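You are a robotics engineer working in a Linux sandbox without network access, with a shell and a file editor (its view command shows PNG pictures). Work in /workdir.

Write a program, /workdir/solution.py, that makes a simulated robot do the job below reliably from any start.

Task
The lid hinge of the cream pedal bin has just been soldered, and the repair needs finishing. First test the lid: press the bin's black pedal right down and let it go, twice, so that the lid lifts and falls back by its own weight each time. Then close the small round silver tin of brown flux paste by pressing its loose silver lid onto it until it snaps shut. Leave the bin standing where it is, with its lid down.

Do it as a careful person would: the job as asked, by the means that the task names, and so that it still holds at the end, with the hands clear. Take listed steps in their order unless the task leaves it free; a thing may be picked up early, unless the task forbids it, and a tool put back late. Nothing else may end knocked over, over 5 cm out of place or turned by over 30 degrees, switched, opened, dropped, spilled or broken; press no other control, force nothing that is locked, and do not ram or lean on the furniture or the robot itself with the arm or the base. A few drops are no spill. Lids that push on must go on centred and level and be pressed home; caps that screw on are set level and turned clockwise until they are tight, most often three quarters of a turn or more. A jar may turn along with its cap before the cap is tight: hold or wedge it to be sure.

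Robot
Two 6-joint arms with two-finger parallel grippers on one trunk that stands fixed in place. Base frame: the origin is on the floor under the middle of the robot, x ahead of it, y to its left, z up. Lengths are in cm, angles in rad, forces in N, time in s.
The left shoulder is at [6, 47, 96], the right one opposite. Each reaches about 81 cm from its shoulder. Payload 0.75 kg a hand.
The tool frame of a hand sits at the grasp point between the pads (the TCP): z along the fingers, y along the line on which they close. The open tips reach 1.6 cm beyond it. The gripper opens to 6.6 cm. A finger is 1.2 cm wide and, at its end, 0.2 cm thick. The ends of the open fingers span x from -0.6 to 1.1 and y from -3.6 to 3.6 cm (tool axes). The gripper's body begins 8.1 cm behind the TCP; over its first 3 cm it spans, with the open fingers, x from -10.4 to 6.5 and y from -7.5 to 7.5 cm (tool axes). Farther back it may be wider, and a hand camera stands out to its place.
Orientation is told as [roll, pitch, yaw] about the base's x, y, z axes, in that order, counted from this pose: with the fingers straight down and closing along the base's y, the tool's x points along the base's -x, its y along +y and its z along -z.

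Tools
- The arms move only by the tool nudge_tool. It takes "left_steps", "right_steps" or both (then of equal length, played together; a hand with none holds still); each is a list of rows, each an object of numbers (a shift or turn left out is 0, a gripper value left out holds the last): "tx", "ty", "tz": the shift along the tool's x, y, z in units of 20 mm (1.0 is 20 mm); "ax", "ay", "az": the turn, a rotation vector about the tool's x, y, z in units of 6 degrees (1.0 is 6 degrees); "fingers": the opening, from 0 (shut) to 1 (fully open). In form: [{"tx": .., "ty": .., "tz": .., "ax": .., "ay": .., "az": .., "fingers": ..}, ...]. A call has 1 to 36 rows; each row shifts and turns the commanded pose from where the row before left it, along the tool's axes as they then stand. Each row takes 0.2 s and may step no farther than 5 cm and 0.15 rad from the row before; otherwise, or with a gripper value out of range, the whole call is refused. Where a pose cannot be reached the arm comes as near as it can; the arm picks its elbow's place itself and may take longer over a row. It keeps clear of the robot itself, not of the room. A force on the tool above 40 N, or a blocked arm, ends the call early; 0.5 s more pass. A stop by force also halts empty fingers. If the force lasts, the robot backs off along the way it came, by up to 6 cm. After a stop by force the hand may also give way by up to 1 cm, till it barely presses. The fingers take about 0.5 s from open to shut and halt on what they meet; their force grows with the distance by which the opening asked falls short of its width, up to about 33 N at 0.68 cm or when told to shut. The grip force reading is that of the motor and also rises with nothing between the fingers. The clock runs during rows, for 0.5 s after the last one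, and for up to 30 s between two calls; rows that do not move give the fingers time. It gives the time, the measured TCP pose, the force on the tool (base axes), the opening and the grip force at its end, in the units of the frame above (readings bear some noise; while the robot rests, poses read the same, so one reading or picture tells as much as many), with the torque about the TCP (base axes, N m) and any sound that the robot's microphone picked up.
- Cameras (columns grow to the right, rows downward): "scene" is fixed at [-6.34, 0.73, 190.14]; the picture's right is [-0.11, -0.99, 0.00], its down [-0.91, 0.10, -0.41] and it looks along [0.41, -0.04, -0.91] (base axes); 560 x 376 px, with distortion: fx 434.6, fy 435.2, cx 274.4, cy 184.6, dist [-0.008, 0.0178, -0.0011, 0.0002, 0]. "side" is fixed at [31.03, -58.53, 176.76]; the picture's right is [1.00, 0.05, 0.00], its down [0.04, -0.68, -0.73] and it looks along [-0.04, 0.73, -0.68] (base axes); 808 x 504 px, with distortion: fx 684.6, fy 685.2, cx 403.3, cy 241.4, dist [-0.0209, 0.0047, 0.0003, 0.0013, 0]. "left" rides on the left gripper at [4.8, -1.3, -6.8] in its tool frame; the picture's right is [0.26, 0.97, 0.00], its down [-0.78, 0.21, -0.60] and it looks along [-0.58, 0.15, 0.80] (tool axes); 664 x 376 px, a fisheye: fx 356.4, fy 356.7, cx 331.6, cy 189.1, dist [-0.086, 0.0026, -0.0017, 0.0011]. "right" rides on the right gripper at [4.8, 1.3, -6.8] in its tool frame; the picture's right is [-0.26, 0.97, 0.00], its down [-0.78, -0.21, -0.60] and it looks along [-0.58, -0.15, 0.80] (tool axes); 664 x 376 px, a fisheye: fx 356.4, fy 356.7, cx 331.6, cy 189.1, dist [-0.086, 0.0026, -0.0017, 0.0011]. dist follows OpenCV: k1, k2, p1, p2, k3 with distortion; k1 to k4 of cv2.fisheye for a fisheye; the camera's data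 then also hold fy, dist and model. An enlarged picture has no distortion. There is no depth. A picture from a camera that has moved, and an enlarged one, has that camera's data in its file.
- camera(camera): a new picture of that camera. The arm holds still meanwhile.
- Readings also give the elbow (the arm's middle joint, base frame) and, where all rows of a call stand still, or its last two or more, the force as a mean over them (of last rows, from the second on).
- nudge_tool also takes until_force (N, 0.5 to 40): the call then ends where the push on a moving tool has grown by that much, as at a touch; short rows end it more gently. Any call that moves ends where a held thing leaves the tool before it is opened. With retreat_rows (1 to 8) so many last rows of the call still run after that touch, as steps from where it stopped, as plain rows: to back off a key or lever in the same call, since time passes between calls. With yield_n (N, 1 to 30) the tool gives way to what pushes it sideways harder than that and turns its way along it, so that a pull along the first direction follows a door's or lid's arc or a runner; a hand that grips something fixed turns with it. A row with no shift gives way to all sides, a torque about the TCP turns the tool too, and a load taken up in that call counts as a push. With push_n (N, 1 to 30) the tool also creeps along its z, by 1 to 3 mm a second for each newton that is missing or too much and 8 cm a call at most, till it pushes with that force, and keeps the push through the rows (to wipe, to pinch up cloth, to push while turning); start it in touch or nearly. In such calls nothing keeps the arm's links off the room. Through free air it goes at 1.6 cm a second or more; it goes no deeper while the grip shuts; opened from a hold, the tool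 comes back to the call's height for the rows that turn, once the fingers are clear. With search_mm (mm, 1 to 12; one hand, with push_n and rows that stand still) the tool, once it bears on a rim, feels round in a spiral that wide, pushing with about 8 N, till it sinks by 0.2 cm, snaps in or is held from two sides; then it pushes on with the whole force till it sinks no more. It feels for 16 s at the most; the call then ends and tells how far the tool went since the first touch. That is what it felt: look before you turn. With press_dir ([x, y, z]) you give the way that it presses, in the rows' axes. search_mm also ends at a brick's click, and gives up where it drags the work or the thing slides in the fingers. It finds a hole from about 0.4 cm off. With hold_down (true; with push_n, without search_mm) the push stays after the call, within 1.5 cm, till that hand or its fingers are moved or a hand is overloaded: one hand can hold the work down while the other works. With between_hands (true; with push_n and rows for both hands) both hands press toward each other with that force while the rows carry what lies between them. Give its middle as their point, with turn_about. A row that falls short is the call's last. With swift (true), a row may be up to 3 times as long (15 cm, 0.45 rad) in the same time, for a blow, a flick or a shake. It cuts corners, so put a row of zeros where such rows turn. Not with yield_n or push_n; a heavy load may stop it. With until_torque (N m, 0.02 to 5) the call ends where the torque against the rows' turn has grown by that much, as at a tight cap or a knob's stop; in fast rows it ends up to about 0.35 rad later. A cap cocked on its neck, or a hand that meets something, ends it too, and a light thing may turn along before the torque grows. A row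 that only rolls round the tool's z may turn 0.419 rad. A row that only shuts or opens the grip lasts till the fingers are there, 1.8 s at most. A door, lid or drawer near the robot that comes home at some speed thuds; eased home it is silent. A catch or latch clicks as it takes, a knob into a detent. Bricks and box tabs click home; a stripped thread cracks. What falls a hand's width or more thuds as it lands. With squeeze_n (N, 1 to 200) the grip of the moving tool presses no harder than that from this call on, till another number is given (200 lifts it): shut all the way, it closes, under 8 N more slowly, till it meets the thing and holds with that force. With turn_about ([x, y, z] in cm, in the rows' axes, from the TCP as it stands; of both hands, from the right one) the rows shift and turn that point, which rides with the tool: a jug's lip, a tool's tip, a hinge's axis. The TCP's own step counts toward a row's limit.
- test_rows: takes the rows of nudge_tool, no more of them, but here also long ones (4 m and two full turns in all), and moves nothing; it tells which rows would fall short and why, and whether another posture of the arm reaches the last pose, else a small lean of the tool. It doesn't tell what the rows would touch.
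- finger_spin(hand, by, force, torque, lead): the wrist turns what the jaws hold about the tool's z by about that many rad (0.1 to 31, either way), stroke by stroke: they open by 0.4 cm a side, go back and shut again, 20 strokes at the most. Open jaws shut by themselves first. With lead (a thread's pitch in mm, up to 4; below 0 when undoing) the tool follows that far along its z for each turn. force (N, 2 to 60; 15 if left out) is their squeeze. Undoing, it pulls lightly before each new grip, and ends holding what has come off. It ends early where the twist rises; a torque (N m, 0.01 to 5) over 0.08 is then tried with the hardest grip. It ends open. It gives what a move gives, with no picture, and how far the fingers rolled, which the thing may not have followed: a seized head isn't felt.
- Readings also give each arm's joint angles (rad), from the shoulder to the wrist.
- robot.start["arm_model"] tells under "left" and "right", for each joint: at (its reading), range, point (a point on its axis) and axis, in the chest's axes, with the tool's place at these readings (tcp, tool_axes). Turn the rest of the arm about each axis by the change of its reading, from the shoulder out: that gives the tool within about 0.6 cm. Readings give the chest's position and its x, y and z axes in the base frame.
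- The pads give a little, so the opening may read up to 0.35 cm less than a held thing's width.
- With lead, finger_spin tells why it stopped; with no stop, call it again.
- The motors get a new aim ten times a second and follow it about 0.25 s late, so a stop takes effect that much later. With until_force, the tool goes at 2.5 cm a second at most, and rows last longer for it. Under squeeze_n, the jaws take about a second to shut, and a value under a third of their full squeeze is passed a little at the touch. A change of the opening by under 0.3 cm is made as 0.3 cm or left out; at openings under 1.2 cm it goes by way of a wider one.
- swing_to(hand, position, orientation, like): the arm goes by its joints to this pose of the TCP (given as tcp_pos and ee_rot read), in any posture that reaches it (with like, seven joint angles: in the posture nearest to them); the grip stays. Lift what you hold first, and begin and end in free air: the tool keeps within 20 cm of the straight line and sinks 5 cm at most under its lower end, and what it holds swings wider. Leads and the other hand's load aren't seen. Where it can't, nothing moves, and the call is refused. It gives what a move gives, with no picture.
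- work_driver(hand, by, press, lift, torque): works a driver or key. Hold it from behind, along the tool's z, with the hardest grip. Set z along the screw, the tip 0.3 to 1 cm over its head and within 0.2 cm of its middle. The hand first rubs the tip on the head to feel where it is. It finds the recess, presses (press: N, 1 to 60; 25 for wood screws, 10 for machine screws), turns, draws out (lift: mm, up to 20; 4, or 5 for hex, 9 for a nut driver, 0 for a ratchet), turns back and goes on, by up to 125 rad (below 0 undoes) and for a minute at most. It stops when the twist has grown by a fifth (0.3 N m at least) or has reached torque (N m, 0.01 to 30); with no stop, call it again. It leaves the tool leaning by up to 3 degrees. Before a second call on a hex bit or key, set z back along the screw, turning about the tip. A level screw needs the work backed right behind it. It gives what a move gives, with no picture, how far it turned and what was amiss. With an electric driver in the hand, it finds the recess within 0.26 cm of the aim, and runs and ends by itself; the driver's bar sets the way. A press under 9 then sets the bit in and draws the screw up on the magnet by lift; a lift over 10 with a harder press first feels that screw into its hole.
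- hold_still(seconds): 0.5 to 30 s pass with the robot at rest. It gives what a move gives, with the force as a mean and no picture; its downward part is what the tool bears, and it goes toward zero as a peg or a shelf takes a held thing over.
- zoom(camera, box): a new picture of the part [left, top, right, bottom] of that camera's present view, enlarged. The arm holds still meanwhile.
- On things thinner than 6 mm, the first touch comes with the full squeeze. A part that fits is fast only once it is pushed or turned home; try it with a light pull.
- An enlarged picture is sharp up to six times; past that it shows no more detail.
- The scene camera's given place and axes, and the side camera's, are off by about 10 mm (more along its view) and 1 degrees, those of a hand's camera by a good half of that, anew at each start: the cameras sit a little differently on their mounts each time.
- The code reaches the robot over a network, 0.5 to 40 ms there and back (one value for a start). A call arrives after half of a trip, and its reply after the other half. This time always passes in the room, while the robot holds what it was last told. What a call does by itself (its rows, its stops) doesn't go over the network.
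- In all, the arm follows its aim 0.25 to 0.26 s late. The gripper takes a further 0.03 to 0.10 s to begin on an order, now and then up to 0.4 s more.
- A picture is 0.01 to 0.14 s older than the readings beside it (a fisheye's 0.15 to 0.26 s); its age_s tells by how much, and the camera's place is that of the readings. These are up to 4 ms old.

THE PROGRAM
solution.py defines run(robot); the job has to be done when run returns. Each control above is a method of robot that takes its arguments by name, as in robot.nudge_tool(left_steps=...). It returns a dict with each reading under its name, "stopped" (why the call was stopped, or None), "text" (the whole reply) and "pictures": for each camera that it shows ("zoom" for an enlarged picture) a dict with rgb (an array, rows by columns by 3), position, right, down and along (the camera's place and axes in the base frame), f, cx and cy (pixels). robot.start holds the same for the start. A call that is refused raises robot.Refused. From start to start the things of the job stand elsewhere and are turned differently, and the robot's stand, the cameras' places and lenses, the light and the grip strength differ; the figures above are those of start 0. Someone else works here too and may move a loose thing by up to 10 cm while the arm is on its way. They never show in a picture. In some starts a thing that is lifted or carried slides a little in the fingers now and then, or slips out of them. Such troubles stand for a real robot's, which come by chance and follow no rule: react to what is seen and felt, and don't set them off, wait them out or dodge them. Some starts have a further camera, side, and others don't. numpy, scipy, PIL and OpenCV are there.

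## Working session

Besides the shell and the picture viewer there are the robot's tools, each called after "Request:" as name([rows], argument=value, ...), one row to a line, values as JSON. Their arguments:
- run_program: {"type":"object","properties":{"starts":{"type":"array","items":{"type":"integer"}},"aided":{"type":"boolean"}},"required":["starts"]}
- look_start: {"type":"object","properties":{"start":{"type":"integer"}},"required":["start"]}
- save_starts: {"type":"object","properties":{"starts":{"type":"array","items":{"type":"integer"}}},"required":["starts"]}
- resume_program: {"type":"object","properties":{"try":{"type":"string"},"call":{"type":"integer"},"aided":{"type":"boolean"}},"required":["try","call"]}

Start 0 reads:
time: 0.0
left_tcp_pos: [35.55, 41.75, 110.21]
left_ee_rot: [0.004, 0.008, -0.002]
left_ft_force: [-0.1, 0.3, 0.7]
left_moment: [-0.04, 0.04, -0.04]
left_finger_gap: 6.6
left_finger_force: 0.1
left_joint angles: [0.178, -0.182, 0.0, 1.632, -0.002, 1.702, 0.176]
left_elbow: [6.42, 46.89, 126.6]
right_tcp_pos: [30.06, -46.96, 115.79]
right_ee_rot: [0.002, 0.007, -0.002]
right_ft_force: [0.0, -0.3, 0.3]
right_moment: [0.01, 0.05, 0.03]
right_finger_gap: 6.6
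right_finger_force: 0.2
right_joint angles: [0.0, -0.335, 0.0, 1.585, 0.002, 1.901, 0.002]
right_elbow: [1.72, -47.01, 126.3]
chest position: [0.02, 0.01, 96.0]
chest axes: [[1.0, 0.0, 0.0], [0.0, 1.0, 0.0], [0.0, 0.0, 1.0]]
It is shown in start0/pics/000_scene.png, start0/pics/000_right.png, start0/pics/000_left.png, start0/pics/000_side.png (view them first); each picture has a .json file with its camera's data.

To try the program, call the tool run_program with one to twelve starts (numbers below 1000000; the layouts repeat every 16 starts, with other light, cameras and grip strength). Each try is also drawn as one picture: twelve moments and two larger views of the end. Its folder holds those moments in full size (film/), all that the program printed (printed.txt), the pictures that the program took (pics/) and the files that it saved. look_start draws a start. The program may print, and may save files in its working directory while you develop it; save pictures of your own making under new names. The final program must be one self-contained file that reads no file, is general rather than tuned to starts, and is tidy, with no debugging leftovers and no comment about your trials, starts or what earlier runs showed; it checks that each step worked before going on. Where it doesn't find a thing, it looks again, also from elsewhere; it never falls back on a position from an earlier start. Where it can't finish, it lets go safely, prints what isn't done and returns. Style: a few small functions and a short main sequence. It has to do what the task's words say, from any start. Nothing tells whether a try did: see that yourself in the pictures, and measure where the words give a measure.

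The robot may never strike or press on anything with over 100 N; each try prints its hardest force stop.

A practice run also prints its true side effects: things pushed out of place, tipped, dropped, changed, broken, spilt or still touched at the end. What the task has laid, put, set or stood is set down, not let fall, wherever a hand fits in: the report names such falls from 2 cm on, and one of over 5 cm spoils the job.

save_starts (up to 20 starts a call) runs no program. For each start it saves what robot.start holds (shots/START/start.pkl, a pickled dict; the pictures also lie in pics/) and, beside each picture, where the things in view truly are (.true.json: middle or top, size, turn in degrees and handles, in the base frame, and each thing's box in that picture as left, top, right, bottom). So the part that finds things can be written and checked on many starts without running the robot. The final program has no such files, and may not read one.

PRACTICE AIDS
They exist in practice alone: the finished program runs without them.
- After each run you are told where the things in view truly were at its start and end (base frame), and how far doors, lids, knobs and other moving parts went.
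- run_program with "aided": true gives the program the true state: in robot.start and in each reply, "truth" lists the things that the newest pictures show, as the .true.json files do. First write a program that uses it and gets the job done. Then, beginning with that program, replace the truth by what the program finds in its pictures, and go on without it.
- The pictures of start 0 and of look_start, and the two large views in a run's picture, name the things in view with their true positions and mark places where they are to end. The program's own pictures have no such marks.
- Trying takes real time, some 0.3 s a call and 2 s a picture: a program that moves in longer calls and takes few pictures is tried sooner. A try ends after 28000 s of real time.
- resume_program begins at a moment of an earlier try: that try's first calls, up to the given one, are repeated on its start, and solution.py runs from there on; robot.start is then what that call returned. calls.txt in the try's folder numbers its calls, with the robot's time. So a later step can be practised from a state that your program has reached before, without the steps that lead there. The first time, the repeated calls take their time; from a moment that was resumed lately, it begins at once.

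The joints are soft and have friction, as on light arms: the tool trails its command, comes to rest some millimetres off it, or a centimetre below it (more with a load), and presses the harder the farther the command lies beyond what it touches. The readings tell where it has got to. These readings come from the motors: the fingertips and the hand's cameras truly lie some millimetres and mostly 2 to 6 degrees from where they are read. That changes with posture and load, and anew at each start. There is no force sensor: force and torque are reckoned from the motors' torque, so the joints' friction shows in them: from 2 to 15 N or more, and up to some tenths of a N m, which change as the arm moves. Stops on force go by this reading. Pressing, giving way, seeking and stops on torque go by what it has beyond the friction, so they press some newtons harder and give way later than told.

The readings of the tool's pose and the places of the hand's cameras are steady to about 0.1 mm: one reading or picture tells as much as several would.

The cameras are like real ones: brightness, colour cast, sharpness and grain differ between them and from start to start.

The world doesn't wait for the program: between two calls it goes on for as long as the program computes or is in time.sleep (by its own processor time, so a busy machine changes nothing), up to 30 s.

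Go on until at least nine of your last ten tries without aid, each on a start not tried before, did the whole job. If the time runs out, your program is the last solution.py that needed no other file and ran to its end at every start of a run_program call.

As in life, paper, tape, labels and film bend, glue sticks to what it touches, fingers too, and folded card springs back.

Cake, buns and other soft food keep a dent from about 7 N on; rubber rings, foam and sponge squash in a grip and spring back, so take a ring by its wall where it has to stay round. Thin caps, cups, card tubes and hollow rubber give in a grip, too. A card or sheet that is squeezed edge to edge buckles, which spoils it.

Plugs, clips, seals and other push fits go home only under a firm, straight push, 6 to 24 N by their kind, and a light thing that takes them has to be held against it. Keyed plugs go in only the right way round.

```bash
cd /workdir && ls -laR . | head -50 && for f in start0/pics/*.json; do echo $f; cat $f; echo; done; nproc; free -g; python3 -c "import cv2, scipy, numpy; print(cv2.__version__, scipy.__version__, numpy.__version__)"
```

```text
.:
total 16
drwxr-xr-x  4 agent agent 4096 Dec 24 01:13 .
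drwxr-xr-x 22 root  root  4096 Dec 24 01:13 ..
drwxr-xr-x  2 agent agent 4096 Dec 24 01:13 pics
drwxr-xr-x  3 agent agent 4096 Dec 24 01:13 start0

./pics:
total 8
drwxr-xr-x 2 agent agent 4096 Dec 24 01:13 .
drwxr-xr-x 4 agent agent 4096 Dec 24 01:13 ..

./start0:
total 12
drwxr-xr-x 3 agent agent 4096 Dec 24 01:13 .
drwxr-xr-x 4 agent agent 4096 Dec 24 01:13 ..
drwxr-xr-x 2 agent agent 4096 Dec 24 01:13 pics

./start0/pics:
total 1504
drwxr-xr-x 2 agent agent   4096 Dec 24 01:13 .
drwxr-xr-x 3 agent agent   4096 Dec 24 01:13 ..
-rw-r--r-- 1 agent agent    269 Jan  1  1970 000_left.json
-rw-r--r-- 1 agent agent 312599 Jan  1  1970 000_left.png
-rw-r--r-- 1 agent agent    273 Jan  1  1970 000_right.json
-rw-r--r-- 1 agent agent 335364 Jan  1  1970 000_right.png
-rw-r--r-- 1 agent agent    273 Jan  1  1970 000_scene.json
-rw-r--r-- 1 agent agent 281917 Jan  1  1970 000_scene.png
-rw-r--r-- 1 agent agent    274 Jan  1  1970 000_side.json
-rw-r--r-- 1 agent agent 580309 Jan  1  1970 000_side.png
start0/pics/000_left.json
{"position": [30.75, 40.49, 116.9], "right": [-0.2538, 0.9672, 0.0042], "down": [0.7815, 0.2025, 0.5902], "along": [0.57, 0.1531, -0.8072], "f": 356.4, "cx": 331.6, "cy": 189.1, "fy": 356.7, "dist": [-0.086, 0.0026, -0.0017, 0.0011], "model": "fisheye", "age_s": 0.186}
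start0/pics/000_right.json
{"position": [25.4, -45.71, 122.69], "right": [0.2592, 0.9658, -0.001], "down": [0.7788, -0.2084, 0.5916], "along": [0.5712, -0.1541, -0.8062], "f": 356.4, "cx": 331.6, "cy": 189.1, "fy": 356.7, "dist": [-0.086, 0.0026, -0.0017, 0.0011], "model": "fisheye", "age_s": 0.163}
start0/pics/000_scene.json
{"position": [-6.34, 0.73, 190.14], "right": [-0.108, -0.9942, 0.0], "down": [-0.9058, 0.0984, -0.4122], "along": [0.4098, -0.0445, -0.9111], "f": 434.6, "cx": 274.4, "cy": 184.6, "fy": 435.2, "dist": [-0.008, 0.0178, -0.0011, 0.0002, 0], "model": "radial", "age_s": 0.041}
start0/pics/000_side.json
{"position": [31.03, -58.53, 176.76], "right": [0.9986, 0.0532, 0.0], "down": [0.0363, -0.6818, -0.7306], "along": [-0.0389, 0.7296, -0.6828], "f": 684.6, "cx": 403.3, "cy": 241.4, "fy": 685.2, "dist": [-0.0209, 0.0047, 0.0003, 0.0013, 0], "model": "radial", "age_s": 0.095}
2
               total        used        free      shared  buff/cache   available
Mem:               3           0           3           0           0           3
Swap:              0           0           0
4.12.0 1.16.1 2.3.5
```

View /workdir/start0/pics/000_scene.png

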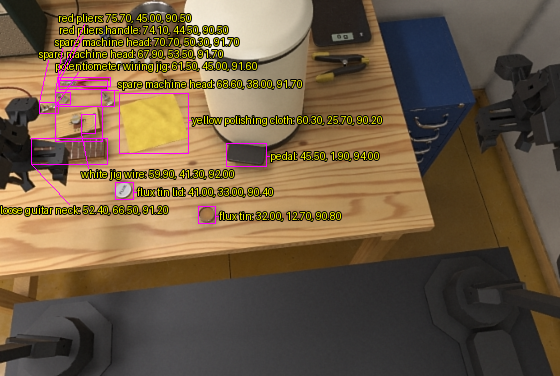

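View /workdir/start0/pics/000_side.png

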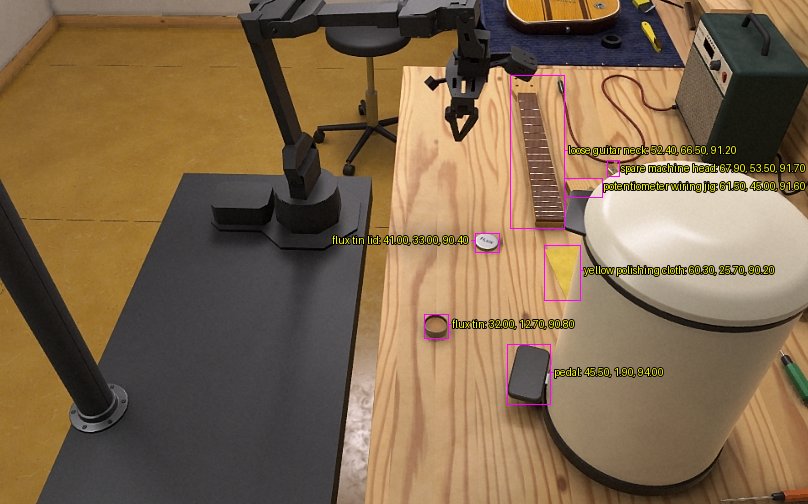

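View /workdir/start0/pics/000_left.png

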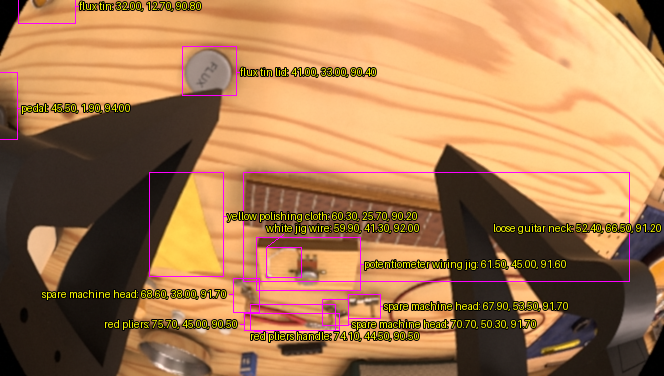

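View /workdir/start0/pics/000_right.png

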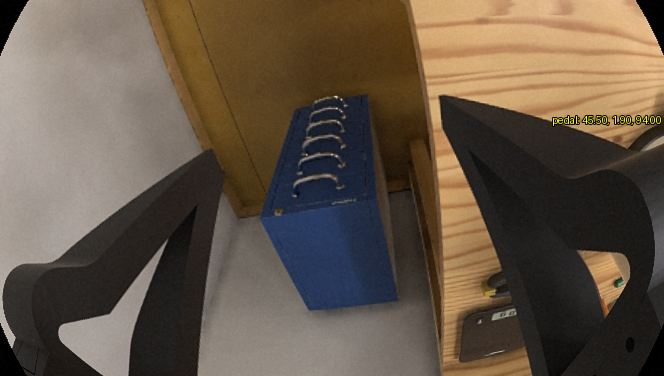

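Request:
save_starts(starts=[0,1,2,3,4,5,6,7,8,9,10,11,12,13,14,15,16,17,18,19])

```text
shots/0: start.pkl, pics/000_scene.true.json, pics/000_right.true.json, pics/000_left.true.json, pics/000_side.true.json
shots/1: start.pkl, pics/000_scene.true.json, pics/000_right.true.json, pics/000_left.true.json, pics/000_side.true.json
shots/2: start.pkl, pics/000_scene.true.json, pics/000_right.true.json, pics/000_left.true.json, pics/000_side.true.json
shots/3: start.pkl, pics/000_scene.true.json, pics/000_right.true.json, pics/000_left.true.json, pics/000_side.true.json
shots/4: start.pkl, pics/000_scene.true.json, pics/000_right.true.json, pics/000_left.true.json, pics/000_side.true.json
shots/5: start.pkl, pics/000_scene.true.json, pics/000_right.true.json, pics/000_left.true.json, pics/000_side.true.json
shots/6: start.pkl, pics/000_scene.true.json, pics/000_right.true.json, pics/000_left.true.json, pics/000_side.true.json
shots/7: start.pkl, pics/000_scene.true.json, pics/000_right.true.json, pics/000_left.true.json, pics/000_side.true.json
shots/8: start.pkl, pics/000_scene.true.json, pics/000_right.true.json, pics/000_left.true.json, pics/000_side.true.json
shots/9: start.pkl, pics/000_scene.true.json, pics/000_right.true.json, pics/000_left.true.json, pics/000_side.true.json
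shots/10: start.pkl, pics/000_scene.true.json, pics/000_right.true.json, pics/000_left.true.json, pics/000_side.true.json
shots/11: start.pkl, pics/000_scene.true.json, pics/000_right.true.json, pics/000_left.true.json, pics/000_side.true.json
shots/12: start.pkl, pics/000_scene.true.json, pics/000_right.true.json, pics/000_left.true.json, pics/000_side.true.json
shots/13: start.pkl, pics/000_scene.true.json, pics/000_right.true.json, pics/000_left.true.json, pics/000_side.true.json
shots/14: start.pkl, pics/000_scene.true.json, pics/000_right.true.json, pics/000_left.true.json, pics/000_side.true.json
shots/15: start.pkl, pics/000_scene.true.json, pics/000_right.true.json, pics/000_left.true.json, pics/000_side.true.json
shots/16: start.pkl, pics/000_scene.true.json, pics/000_right.true.json, pics/000_left.true.json, pics/000_side.true.json
shots/17: start.pkl, pics/000_scene.true.json, pics/000_right.true.json, pics/000_left.true.json, pics/000_side.true.json
shots/18: start.pkl, pics/000_scene.true.json, pics/000_right.true.json, pics/000_left.true.json, pics/000_side.true.json
shots/19: start.pkl, pics/000_scene.true.json, pics/000_right.true.json, pics/000_left.true.json, pics/000_side.true.json
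```

```bash
cd /workdir && ls shots/0 shots/0/pics; cat shots/0/pics/000_scene.true.json; echo; python3 -c "
import pickle
d=pickle.load(open('shots/0/start.pkl','rb'))
for k,v in d.items():
    if k=='pictures':
        for c,p in v.items():
            print(c,{kk:(vv if kk!='rgb' else (vv.shape,vv.dtype)) for kk,vv in p.items()})
    else: print(k,repr(v))
"
```

```text
shots/0:
pics
start.pkl

shots/0/pics:
000_left.json
000_left.png
000_left.true.json
000_right.json
000_right.png
000_right.true.json
000_scene.json
000_scene.png
000_scene.true.json
000_side.json
000_side.png
000_side.true.json
{"time_s": 0.0, "things": [{"name": "pedal", "centre": [45.5, 1.9, 94.0], "handles": [[45.2, 2.0, 94.5]], "moves": "turns", "axis": [-0.26, -0.97, 0.0], "pivot": [69.2, -4.5, 93.7], "now": -0.0, "shut_open": [0.0, 6.0], "box": [226, 143, 266, 166]}, {"name": "flux tin", "centre": [32.0, 12.7, 90.8], "size": [3.8, 3.8, 1.5], "yaw": -109.0, "tilt": 0, "foot_top_z": [90.1, 91.6], "box": [198, 206, 215, 223]}, {"name": "flux tin lid", "centre": [41.0, 33.0, 90.4], "size": [4.4, 4.3, 0.7], "yaw": -90.0, "tilt": 0, "foot_top_z": [90.1, 90.8], "box": [115, 182, 133, 199]}, {"name": "white jig wire", "centre": [59.9, 41.3, 92.0], "handles": [[59.0, 41.3, 92.0]], "moves": "turns", "axis": [0.0, 0.0, 1.0], "pivot": [63.4, 40.7, 92.0], "now": 12.0, "shut_open": [-8.0, 22.0], "box": [81, 114, 95, 133]}, {"name": "potentiometer wiring jig", "centre": [61.5, 45.0, 91.6], "size": [11.0, 7.0, 3.1], "yaw": -81.0, "tilt": 0, "foot_top_z": [90.1, 93.2], "box": [55, 106, 102, 141]}, {"name": "loose guitar neck", "centre": [52.4, 66.5, 91.2], "size": [58.0, 6.2, 2.3], "yaw": -89.0, "tilt": 0, "foot_top_z": [90.1, 92.4], "box": [31, 138, 107, 164]}, {"name": "yellow polishing cloth", "centre": [60.3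, 25.7, 90.2], "corners": [[69.0, 20.3, 90.4], [66.3, 34.9, 90.3], [51.3, 31.6, 90.2], [54.2, 16.5, 90.3]], "top_z": 90.8, "own_corners": [[51.3, 31.6, 90.2], [54.2, 16.5, 90.3], [69.0, 20.3, 90.4], [66.3, 34.9, 90.3]], "lies_open": 0.97, "box": [119, 93, 188, 153]}, {"name": "spare machine head", "centre": [68.6, 38.0, 91.7], "size": [4.1, 1.8, 3.2], "yaw": -150.0, "tilt": 0, "foot_top_z": [90.1, 93.3], "box": [101, 90, 114, 106]}, {"name": "spare machine head", "centre": [67.9, 53.5, 91.7], "size": [4.1, 1.8, 3.2], "yaw": -70.0, "tilt": 0, "foot_top_z": [90.1, 93.3], "box": [39, 102, 58, 113]}, {"name": "spare machine head", "centre": [70.7, 50.3, 91.7], "size": [4.1, 1.8, 3.2], "yaw": 50.0, "tilt": 0, "foot_top_z": [90.1, 93.3], "box": [55, 92, 70, 104]}, {"name": "red pliers handle", "centre": [74.1, 44.5, 90.5], "moves": "turns", "axis": [0.0, 0.0, -1.0], "pivot": [75.4, 47.4, 90.5], "now": -0.0, "shut_open": [0.0, 32.0], "box": [59, 80, 107, 89]}, {"name": "red pliers", "centre": [75.7, 45.0, 90.5], "size": [14.0, 2.9, 1.0], "yaw": -98.0, "tilt": 0, "foot_top_z": [90.0, 91.0], "box": [58, 77, 110, 86]}]}
stopped None
text 'time: 0.0\nleft_tcp_pos: [35.55, 41.75, 110.21]\nleft_ee_rot: [0.004, 0.008, -0.002]\nleft_ft_force: [-0.1, 0.3, 0.7]\nleft_moment: [-0.04, 0.04, -0.04]\nleft_finger_gap: 6.6\nleft_finger_force: 0.1\nleft_joint angles: [0.178, -0.182, 0.0, 1.632, -0.002, 1.702, 0.176]\nleft_elbow: [6.42, 46.89, 126.6]\nright_tcp_pos: [30.06, -46.96, 115.79]\nright_ee_rot: [0.002, 0.007, -0.002]\nright_ft_force: [0.0, -0.3, 0.3]\nright_moment: [0.01, 0.05, 0.03]\nright_finger_gap: 6.6\nright_finger_force: 0.2\nright_joint angles: [0.0, -0.335, 0.0, 1.585, 0.002, 1.901, 0.002]\nright_elbow: [1.72, -47.01, 126.3]\nchest position: [0.02, 0.01, 96.0]\nchest axes: [[1.0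, 0.0, 0.0], [0.0, 1.0, 0.0], [0.0, 0.0, 1.0]]'
time 0.0
left_tcp_pos [35.55, 41.75, 110.21]
left_ee_rot [0.004, 0.008, -0.002]
left_ft_force [-0.1, 0.3, 0.7]
left_moment [-0.04, 0.04, -0.04]
left_finger_gap 6.6
left_finger_force 0.1
left_joint angles [0.178, -0.182, 0.0, 1.632, -0.002, 1.702, 0.176]
left_elbow [6.42, 46.89, 126.6]
right_tcp_pos [30.06, -46.96, 115.79]
right_ee_rot [0.002, 0.007, -0.002]
right_ft_force [0.0, -0.3, 0.3]
right_moment [0.01, 0.05, 0.03]
right_finger_gap 6.6
right_finger_force 0.2
right_joint angles [0.0, -0.335, 0.0, 1.585, 0.002, 1.901, 0.002]
right_elbow [1.72, -47.01, 126.3]
chest position [0.02, 0.01, 96.0]
chest axes [[1.0, 0.0, 0.0], [0.0, 1.0, 0.0], [0.0, 0.0, 1.0]]
scene {'position': array([ -6.34,   0.73, 190.14]), 'right': array([-0.108 , -0.9942,  0.    ]), 'down': array([-0.9058,  0.0984, -0.4122]), 'along': array([ 0.4098, -0.0445, -0.9111]), 'f': 434.6, 'cx': 274.4, 'cy': 184.6, 'fy': 435.2, 'dist': array([-0.008 ,  0.0178, -0.0011,  0.0002,  0.    ]), 'model': 'radial', 'age_s': 0.041, 'rgb': ((376, 560, 3), dtype('uint8'))}
right {'position': array([ 25.4 , -45.71, 122.69]), 'right': array([ 0.2592,  0.9658, -0.001 ]), 'down': array([ 0.7788, -0.2084,  0.5916]), 'along': array([ 0.5712, -0.1541, -0.8062]), 'f': 356.4, 'cx': 331.6, 'cy': 189.1, 'fy': 356.7, 'dist': array([-0.086 ,  0.0026, -0.0017,  0.0011]), 'model': 'fisheye', 'age_s': 0.163, 'rgb': ((376, 664, 3), dtype('uint8'))}
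left {'position': array([ 30.75,  40.49, 116.9 ]), 'right': array([-0.2538,  0.9672,  0.0042]), 'down': array([0.7815, 0.2025, 0.5902]), 'along': array([ 0.57  ,  0.1531, -0.8072]), 'f': 356.4, 'cx': 331.6, 'cy': 189.1, 'fy': 356.7, 'dist': array([-0.086 ,  0.0026, -0.0017,  0.0011]), 'model': 'fisheye', 'age_s': 0.186, 'rgb': ((376, 664, 3), dtype('uint8'))}
side {'position': array([ 31.03, -58.53, 176.76]), 'right': array([0.9986, 0.0532, 0.    ]), 'down': array([ 0.0363, -0.6818, -0.7306]), 'along': array([-0.0389,  0.7296, -0.6828]), 'f': 684.6, 'cx': 403.3, 'cy': 241.4, 'fy': 685.2, 'dist': array([-0.0209,  0.0047,  0.0003,  0.0013,  0.    ]), 'model': 'radial', 'age_s': 0.095, 'rgb': ((504, 808, 3), dtype('uint8'))}
arm_model {'left': {'at': [0.1775, -0.18169, 0.0, 1.63206, -0.00227, 1.7017, 0.17541], 'range': [[-3.05433, 3.05433], [-1.81514, 1.22173], [0.0, 0.0], [0.03491, 3.10669], [-3.05433, 3.05433], [-1.8326, 2.19911], [-3.05433, 3.05433]], 'point': [[6.0, 47.0, -4.8], [6.0, 47.0, 0.0], [6.0, 47.0, 0.0], [6.43, 46.92, 30.58], [25.97, 43.42, 32.99], [35.74, 41.67, 34.19], [35.64, 41.71, 23.71]], 'axis': [[0.0, 0.0, -1.0], [0.1765, 0.9843, 0.0], [0.0, 0.0, 0.0], [0.1765, 0.9843, 0.0], [-0.9772, 0.1752, -0.1202], [0.1762, 0.9843, 0.0022], [0.0098, -0.004, 0.9999]], 'slides': [False, False, False, False, False, False, False], 'tcp': [35.56, 41.75, 14.22], 'tool_axes': [[-1.0, 0.0009, 0.009], [0.0009, 1.0, 0.004], [-0.009, 0.004, -1.0]]}, 'right': {'at': [0.00035, -0.33545, 0.0, 1.58458, 0.00244, 1.90014, 0.00262], 'range': [[-3.05433, 3.05433], [-1.81514, 1.22173], [0.0, 0.0], [0.03491, 3.10669], [-3.05433, 3.05433], [-1.8326, 2.19911], [-3.05433, 3.05433]], 'point': [[6.0, -47.0, -4.81], [6.0, -47.0, 0.0], [6.0, -47.0, 0.0], [1.74, -47.0, 30.29], [20.72, -47.0, 36.61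], [30.2, -46.99, 39.78], [30.13, -46.97, 29.3]], 'axis': [[0.0, 0.0, 1.0], [-0.0003, 1.0, 0.0], [0.0, 0.0, 0.0], [-0.0003, 1.0, 0.0], [0.9487, 0.0003, 0.3163], [-0.0011, 1.0, 0.0024], [-0.0076, 0.0023, -1.0]], 'slides': [False, False, False, False, False, False, False], 'tcp': [30.06, -46.95, 19.8], 'tool_axes': [[-1.0, 0.0023, 0.0068], [0.0023, 1.0, 0.0023], [-0.0068, 0.0023, -1.0]]}}
```

```bash
cd /workdir && mkdir -p dev && cat > dev/summ.py <<'E'
import pickle,json,glob,sys,numpy as np
for s in sorted(int(p.split('/')[-1]) for p in glob.glob('shots/*')):
    d=pickle.load(open(f'shots/{s}/start.pkl','rb'))
    th={}
    for f in glob.glob(f'shots/{s}/pics/*.true.json'):
        for t in json.load(open(f))['things']: th[t['name']]=t
    p=th.get('pedal');t=th.get('flux tin');l=th.get('flux tin lid')
    print(s,list(d['pictures']),d['pictures']['scene']['position'],d['pictures']['scene']['rgb'].shape,d['pictures']['scene']['f'],d['left_tcp_pos'],d['right_tcp_pos'],d['chest position'])
    print('   pedal',p and (p['centre'],p['handles'],p['axis'],p['pivot'],p['shut_open']))
    print('   tin',t and (t['centre'],t['size'],t['foot_top_z']),' lid',l and (l['centre'],l['size'],l['foot_top_z'],l['tilt']))
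    print('   ',[k for k in th if k not in('pedal','flux tin','flux tin lid')])
E
python3 dev/summ.py
python3 -c "
import cv2,numpy as np,pickle
for k in range(3):
    ims=[]
    for s in range(6*k,6*k+6):
        d=pickle.load(open(f'shots/{s}/start.pkl','rb'))
        im=cv2.resize(d['pictures']['scene']['rgb'][...,::-1],(700,470));cv2.putText(im,str(s),(5,460),0,1,(0,255,255),2);ims.append(im)
    cv2.imwrite(f'dev/m{k}.png',np.vstack([np.hstack(ims[i:i+2]) for i in (0,2,4)]))
"
```

```text
0 ['scene', 'right', 'left', 'side'] [ -6.34   0.73 190.14] (376, 560, 3) 434.6 [35.55, 41.75, 110.21] [30.06, -46.96, 115.79] [0.02, 0.01, 96.0]
   pedal ([45.5, 1.9, 94.0], [[45.2, 2.0, 94.5]], [-0.26, -0.97, 0.0], [69.2, -4.5, 93.7], [0.0, 6.0])
   tin ([32.0, 12.7, 90.8], [3.8, 3.8, 1.5], [90.1, 91.6])  lid ([41.0, 33.0, 90.4], [4.4, 4.3, 0.7], [90.1, 90.8], 0)
    ['white jig wire', 'potentiometer wiring jig', 'loose guitar neck', 'yellow polishing cloth', 'spare machine head', 'red pliers handle', 'red pliers']
1 ['scene', 'right', 'left', 'side'] [ 31.64  22.12 180.9 ] (376, 560, 3) 424.4 [31.2, 35.23, 110.23] [28.79, -3.72, 109.98] [0.01, 0.01, 95.98]
   pedal ([45.5, -3.1, 94.0], [[45.2, -3.0, 94.5]], [-0.26, -0.97, 0.0], [69.2, -9.5, 93.7], [0.0, 6.0])
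   tin ([28.4, 17.5, 90.8], [3.8, 3.8, 1.5], [90.1, 91.6])  lid ([41.0, 28.0, 90.4], [4.4, 4.3, 0.7], [90.1, 90.8], 0)
    ['pedal bin', 'white jig wire', 'pedal bin lid', 'potentiometer wiring jig', 'loose guitar neck', 'yellow polishing cloth', 'spare machine head']
2 ['scene', 'right', 'left', 'side'] [ 40.89 -20.14 188.46] (376, 560, 3) 506.9 [33.79, 24.73, 110.2] [30.05, -47.01, 115.82] [-0.0, -0.01, 96.0]
   pedal ([45.5, -8.1, 94.0], [[45.2, -8.0, 94.5]], [-0.26, -0.97, 0.0], [69.2, -14.5, 93.7], [0.0, 6.0])
   tin ([35.4, 12.5, 90.8], [3.8, 3.8, 1.5], [90.1, 91.6])  lid ([41.0, 23.0, 90.4], [4.4, 4.3, 0.7], [90.1, 90.8], 0)
    ['white jig wire', 'yellow polishing cloth', 'potentiometer wiring jig', 'loose guitar neck', 'spare machine head', 'felt wax dauber']
3 ['scene', 'right', 'left', 'side'] [  4.86 -21.2  194.5 ] (376, 560, 3) 432.7 [34.28, 24.02, 110.18] [36.45, -67.17, 108.85] [0.0, -0.01, 96.0]
   pedal ([50.6, -8.4, 94.0], [[50.3, -8.3, 94.5]], [-0.25, -0.97, 0.0], [74.3, -14.5, 93.7], [0.0, 6.0])
   tin ([41.8, 7.8, 90.8], [3.8, 3.8, 1.5], [90.1, 91.6])  lid ([46.0, 23.0, 90.4], [4.4, 4.3, 0.7], [90.1, 90.8], 0)
    ['white jig wire', 'yellow polishing cloth', 'potentiometer wiring jig', 'loose guitar neck', 'spare machine head']
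4 ['scene', 'right', 'left', 'side'] [ -7.27  -3.66 190.84] (376, 560, 3) 442.4 [37.18, 40.91, 110.22] [30.01, -46.96, 115.82] [0.01, 0.0, 96.0]
   pedal ([45.5, -3.1, 94.0], [[45.2, -3.0, 94.5]], [-0.26, -0.97, 0.0], [69.2, -9.5, 93.7], [0.0, 6.0])
   tin ([29.2, 17.0, 90.8], [3.8, 3.8, 1.5], [90.1, 91.6])  lid ([41.0, 28.0, 90.4], [4.4, 4.3, 0.7], [90.1, 90.8], 0)
    ['white jig wire', 'loose guitar neck', 'potentiometer wiring jig', 'yellow polishing cloth', 'spare machine head', 'red pliers handle', 'red pliers']
5 ['scene', 'right', 'left', 'side'] [ 19.43  11.1  177.08] (376, 560, 3) 445.9 [27.34, 22.58, 115.98] [28.2, -6.94, 110.04] [-0.0, -0.01, 96.01]
   pedal ([45.5, -8.1, 94.0], [[45.2, -8.0, 94.5]], [-0.26, -0.97, 0.0], [69.2, -14.5, 93.7], [0.0, 6.0])
   tin ([34.6, 13.7, 90.8], [3.8, 3.8, 1.5], [90.1, 91.6])  lid ([41.0, 23.0, 90.4], [4.4, 4.3, 0.7], [90.1, 90.8], 0)
    ['pedal bin', 'pedal bin lid', 'white jig wire', 'yellow polishing cloth', 'potentiometer wiring jig']
6 ['scene', 'right', 'left', 'side'] [  4.96  -9.05 188.39] (376, 560, 3) 422.2 [29.96, 34.04, 117.53] [30.07, -46.98, 115.84] [0.01, -0.0, 96.0]
   pedal ([45.5, 1.9, 94.0], [[45.2, 2.0, 94.5]], [-0.26, -0.97, 0.0], [69.2, -4.5, 93.7], [0.0, 6.0])
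   tin ([47.7, 23.2, 90.8], [3.8, 3.8, 1.5], [90.1, 91.6])  lid ([41.0, 33.0, 90.4], [4.4, 4.3, 0.7], [90.1, 90.8], 0)
    ['yellow polishing cloth', 'potentiometer wiring jig']
7 ['scene', 'right', 'left', 'side'] [ 13.02 -30.46 186.87] (376, 560, 3) 506.9 [33.65, 24.89, 110.21] [30.06, -46.98, 115.8] [-0.01, -0.01, 96.0]
   pedal ([45.5, -3.1, 94.0], [[45.2, -3.0, 94.5]], [-0.26, -0.97, 0.0], [69.2, -9.5, 93.7], [0.0, 6.0])
   tin ([46.1, 16.8, 90.8], [3.8, 3.8, 1.5], [90.1, 91.6])  lid ([41.0, 28.0, 90.4], [4.4, 4.3, 0.7], [90.1, 90.8], 0)
    ['yellow polishing cloth', 'white jig wire', 'potentiometer wiring jig', 'spare machine head', 'loose guitar neck', 'pedal bin', 'felt wax dauber', 'pedal bin lid']
8 ['scene', 'right', 'left', 'side'] [ 19.26  19.03 186.65] (376, 560, 3) 506.9 [29.93, 29.33, 117.14] [30.04, -47.01, 115.84] [-0.01, -0.0, 96.0]
   pedal ([50.5, -3.1, 94.0], [[50.2, -3.0, 94.5]], [-0.26, -0.97, 0.0], [74.2, -9.5, 93.7], [0.0, 6.0])
   tin ([39.0, 17.4, 90.8], [3.8, 3.8, 1.5], [90.1, 91.6])  lid ([46.0, 28.0, 90.4], [4.4, 4.3, 0.7], [90.1, 90.8], 0)
    ['white jig wire']
9 ['scene', 'right', 'left', 'side'] [ 33.62 -11.87 194.44] (376, 560, 3) 506.9 [39.17, 38.31, 110.19] [30.08, -47.05, 115.84] [-0.0, 0.01, 96.0]
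   pedal ([50.5, -3.1, 94.0], [[50.2, -3.0, 94.5]], [-0.26, -0.97, 0.0], [74.2, -9.5, 93.7], [0.0, 6.0])
   tin ([38.5, 21.4, 90.8], [3.8, 3.8, 1.5], [90.1, 91.6])  lid ([46.0, 28.0, 90.4], [4.4, 4.3, 0.7], [90.1, 90.8], 0)
    ['white jig wire', 'loose guitar neck', 'potentiometer wiring jig', 'yellow polishing cloth', 'spare machine head', 'red pliers handle']
10 ['scene', 'right', 'left', 'side'] [  3.06   3.19 194.26] (376, 560, 3) 408.5 [35.5, 47.57, 110.26] [30.03, -47.01, 115.81] [0.0, -0.0, 96.0]
   pedal ([45.5, 1.9, 94.0], [[45.2, 2.0, 94.5]], [-0.26, -0.97, 0.0], [69.2, -4.5, 93.7], [0.0, 6.0])
   tin ([46.0, 26.5, 90.8], [3.8, 3.8, 1.5], [90.1, 91.6])  lid ([41.0, 33.0, 90.4], [4.4, 4.3, 0.7], [90.1, 90.8], 0)
    ['loose guitar neck', 'white jig wire', 'potentiometer wiring jig', 'spare machine head', 'yellow polishing cloth', 'red pliers handle', 'red pliers']
11 ['scene', 'right', 'left', 'side'] [  2.38 -14.06 186.23] (376, 560, 3) 458.6 [39.46, 33.62, 110.16] [30.02, -46.96, 115.82] [-0.01, 0.0, 96.0]
   pedal ([45.5, -3.1, 94.0], [[45.2, -3.0, 94.5]], [-0.26, -0.97, 0.0], [69.2, -9.5, 93.7], [0.0, 6.0])
   tin ([46.4, 17.1, 90.8], [3.8, 3.8, 1.5], [90.1, 91.6])  lid ([41.0, 28.0, 90.4], [4.4, 4.3, 0.7], [90.1, 90.8], 0)
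    ['white jig wire', 'potentiometer wiring jig', 'yellow polishing cloth', 'loose guitar neck', 'spare machine head', 'red pliers handle', 'felt wax dauber', 'red pliers']
12 ['scene', 'right', 'left', 'side'] [  3.24 -21.38 200.7 ] (376, 560, 3) 441.2 [40.12, 43.55, 110.19] [39.87, -60.84, 108.91] [-0.0, -0.0, 95.98]
   pedal ([45.8, -4.1, 94.0], [[45.5, -4.0, 94.5]], [-0.22, -0.98, 0.0], [69.7, -9.5, 93.7], [0.0, 6.0])
   tin ([34.3, 20.7, 90.8], [3.8, 3.8, 1.5], [90.1, 91.6])  lid ([41.0, 28.0, 90.4], [4.4, 4.3, 0.7], [90.1, 90.8], 0)
    ['loose guitar neck', 'white jig wire', 'potentiometer wiring jig', 'spare machine head', 'yellow polishing cloth', 'red pliers handle', 'red pliers']
13 ['scene', 'right', 'left', 'side'] [  4.04 -25.15 188.29] (376, 560, 3) 506.9 [30.67, 28.54, 115.7] [30.07, -46.99, 115.8] [-0.01, -0.01, 96.0]
   pedal ([45.5, -3.1, 94.0], [[45.2, -3.0, 94.5]], [-0.26, -0.97, 0.0], [69.2, -9.5, 93.7], [0.0, 6.0])
   tin ([31.4, 20.2, 90.8], [3.8, 3.8, 1.5], [90.1, 91.6])  lid ([41.0, 28.0, 90.4], [4.4, 4.3, 0.7], [90.1, 90.8], 0)
    ['white jig wire', 'yellow polishing cloth', 'potentiometer wiring jig', 'loose guitar neck']
14 ['scene', 'right', 'left', 'side'] [3.886e+01 6.000e-02 1.796e+02] (376, 560, 3) 366.7 [32.19, 26.84, 112.68] [28.29, -6.43, 110.08] [-0.03, -0.0, 95.98]
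   pedal ([45.5, -8.1, 94.0], [[45.2, -8.0, 94.5]], [-0.26, -0.97, 0.0], [69.2, -14.5, 93.7], [0.0, 6.0])
   tin ([31.7, 11.9, 90.8], [3.8, 3.8, 1.5], [90.1, 91.6])  lid ([41.0, 23.0, 90.4], [4.4, 4.3, 0.7], [90.1, 90.8], 0)
    ['white jig wire', 'pedal bin', 'pedal bin lid', 'potentiometer wiring jig', 'yellow polishing cloth', 'loose guitar neck', 'spare machine head']
15 ['scene', 'right', 'left', 'side'] [  4.34 -36.94 222.27] (376, 560, 3) 506.9 [31.28, 27.79, 110.25] [30.04, -47.0, 115.8] [0.01, 0.0, 95.99]
   pedal ([45.5, 1.9, 94.0], [[45.2, 2.0, 94.5]], [-0.26, -0.97, 0.0], [69.2, -4.5, 93.7], [0.0, 6.0])
   tin ([41.6, 17.2, 90.8], [3.8, 3.8, 1.5], [90.1, 91.6])  lid ([41.0, 33.0, 90.4], [4.4, 4.3, 0.7], [90.1, 90.8], 0)
    ['yellow polishing cloth', 'white jig wire', 'potentiometer wiring jig', 'pedal bin', 'spare machine head', 'pedal bin lid']
16 ['scene', 'right', 'left', 'side'] [ 41.05 -11.9  194.3 ] (376, 560, 3) 506.9 [29.17, 30.07, 117.68] [30.04, -46.96, 115.79] [0.02, -0.02, 96.0]
   pedal ([45.5, 1.9, 94.0], [[45.2, 2.0, 94.5]], [-0.26, -0.97, 0.0], [69.2, -4.5, 93.7], [0.0, 6.0])
   tin ([32.0, 12.7, 90.8], [3.8, 3.8, 1.5], [90.1, 91.6])  lid ([41.0, 33.0, 90.4], [4.4, 4.3, 0.7], [90.1, 90.8], 0)
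    ['white jig wire', 'yellow polishing cloth', 'potentiometer wiring jig']
17 ['scene', 'right', 'left', 'side'] [ 16.4  -34.42 190.02] (376, 560, 3) 506.9 [26.93, 23.05, 116.57] [30.04, -46.98, 115.81] [0.0, -0.0, 96.0]
   pedal ([45.5, -3.1, 94.0], [[45.2, -3.0, 94.5]], [-0.26, -0.97, 0.0], [69.2, -9.5, 93.7], [0.0, 6.0])
   tin ([28.4, 17.5, 90.8], [3.8, 3.8, 1.5], [90.1, 91.6])  lid ([41.0, 28.0, 90.4], [4.4, 4.3, 0.7], [90.1, 90.8], 0)
    ['yellow polishing cloth', 'white jig wire']
18 ['scene', 'right', 'left', 'side'] [ 55.67   4.08 173.25] (376, 560, 3) 506.9 [29.01, 20.38, 113.91] [28.82, -3.36, 109.98] [0.0, -0.0, 95.99]
   pedal ([45.5, -8.1, 94.0], [[45.2, -8.0, 94.5]], [-0.26, -0.97, 0.0], [69.2, -14.5, 93.7], [0.0, 6.0])
   tin ([35.4, 12.5, 90.8], [3.8, 3.8, 1.5], [90.1, 91.6])  lid ([41.0, 23.0, 90.4], [4.4, 4.3, 0.7], [90.1, 90.8], 0)
    ['pedal bin', 'pedal bin lid', 'white jig wire', 'yellow polishing cloth', 'potentiometer wiring jig']
19 ['scene', 'right', 'left', 'side'] [  0.97 -25.18 193.75] (376, 560, 3) 429.5 [30.44, 18.19, 110.15] [36.48, -67.16, 108.85] [0.01, -0.0, 96.0]
   pedal ([50.5, -8.1, 94.0], [[50.2, -8.0, 94.5]], [-0.26, -0.97, 0.0], [74.2, -14.5, 93.7], [0.0, 6.0])
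   tin ([41.8, 7.8, 90.8], [3.8, 3.8, 1.5], [90.1, 91.6])  lid ([46.0, 23.0, 90.4], [4.4, 4.3, 0.7], [90.1, 90.8], 0)
    ['yellow polishing cloth', 'potentiometer wiring jig']
```

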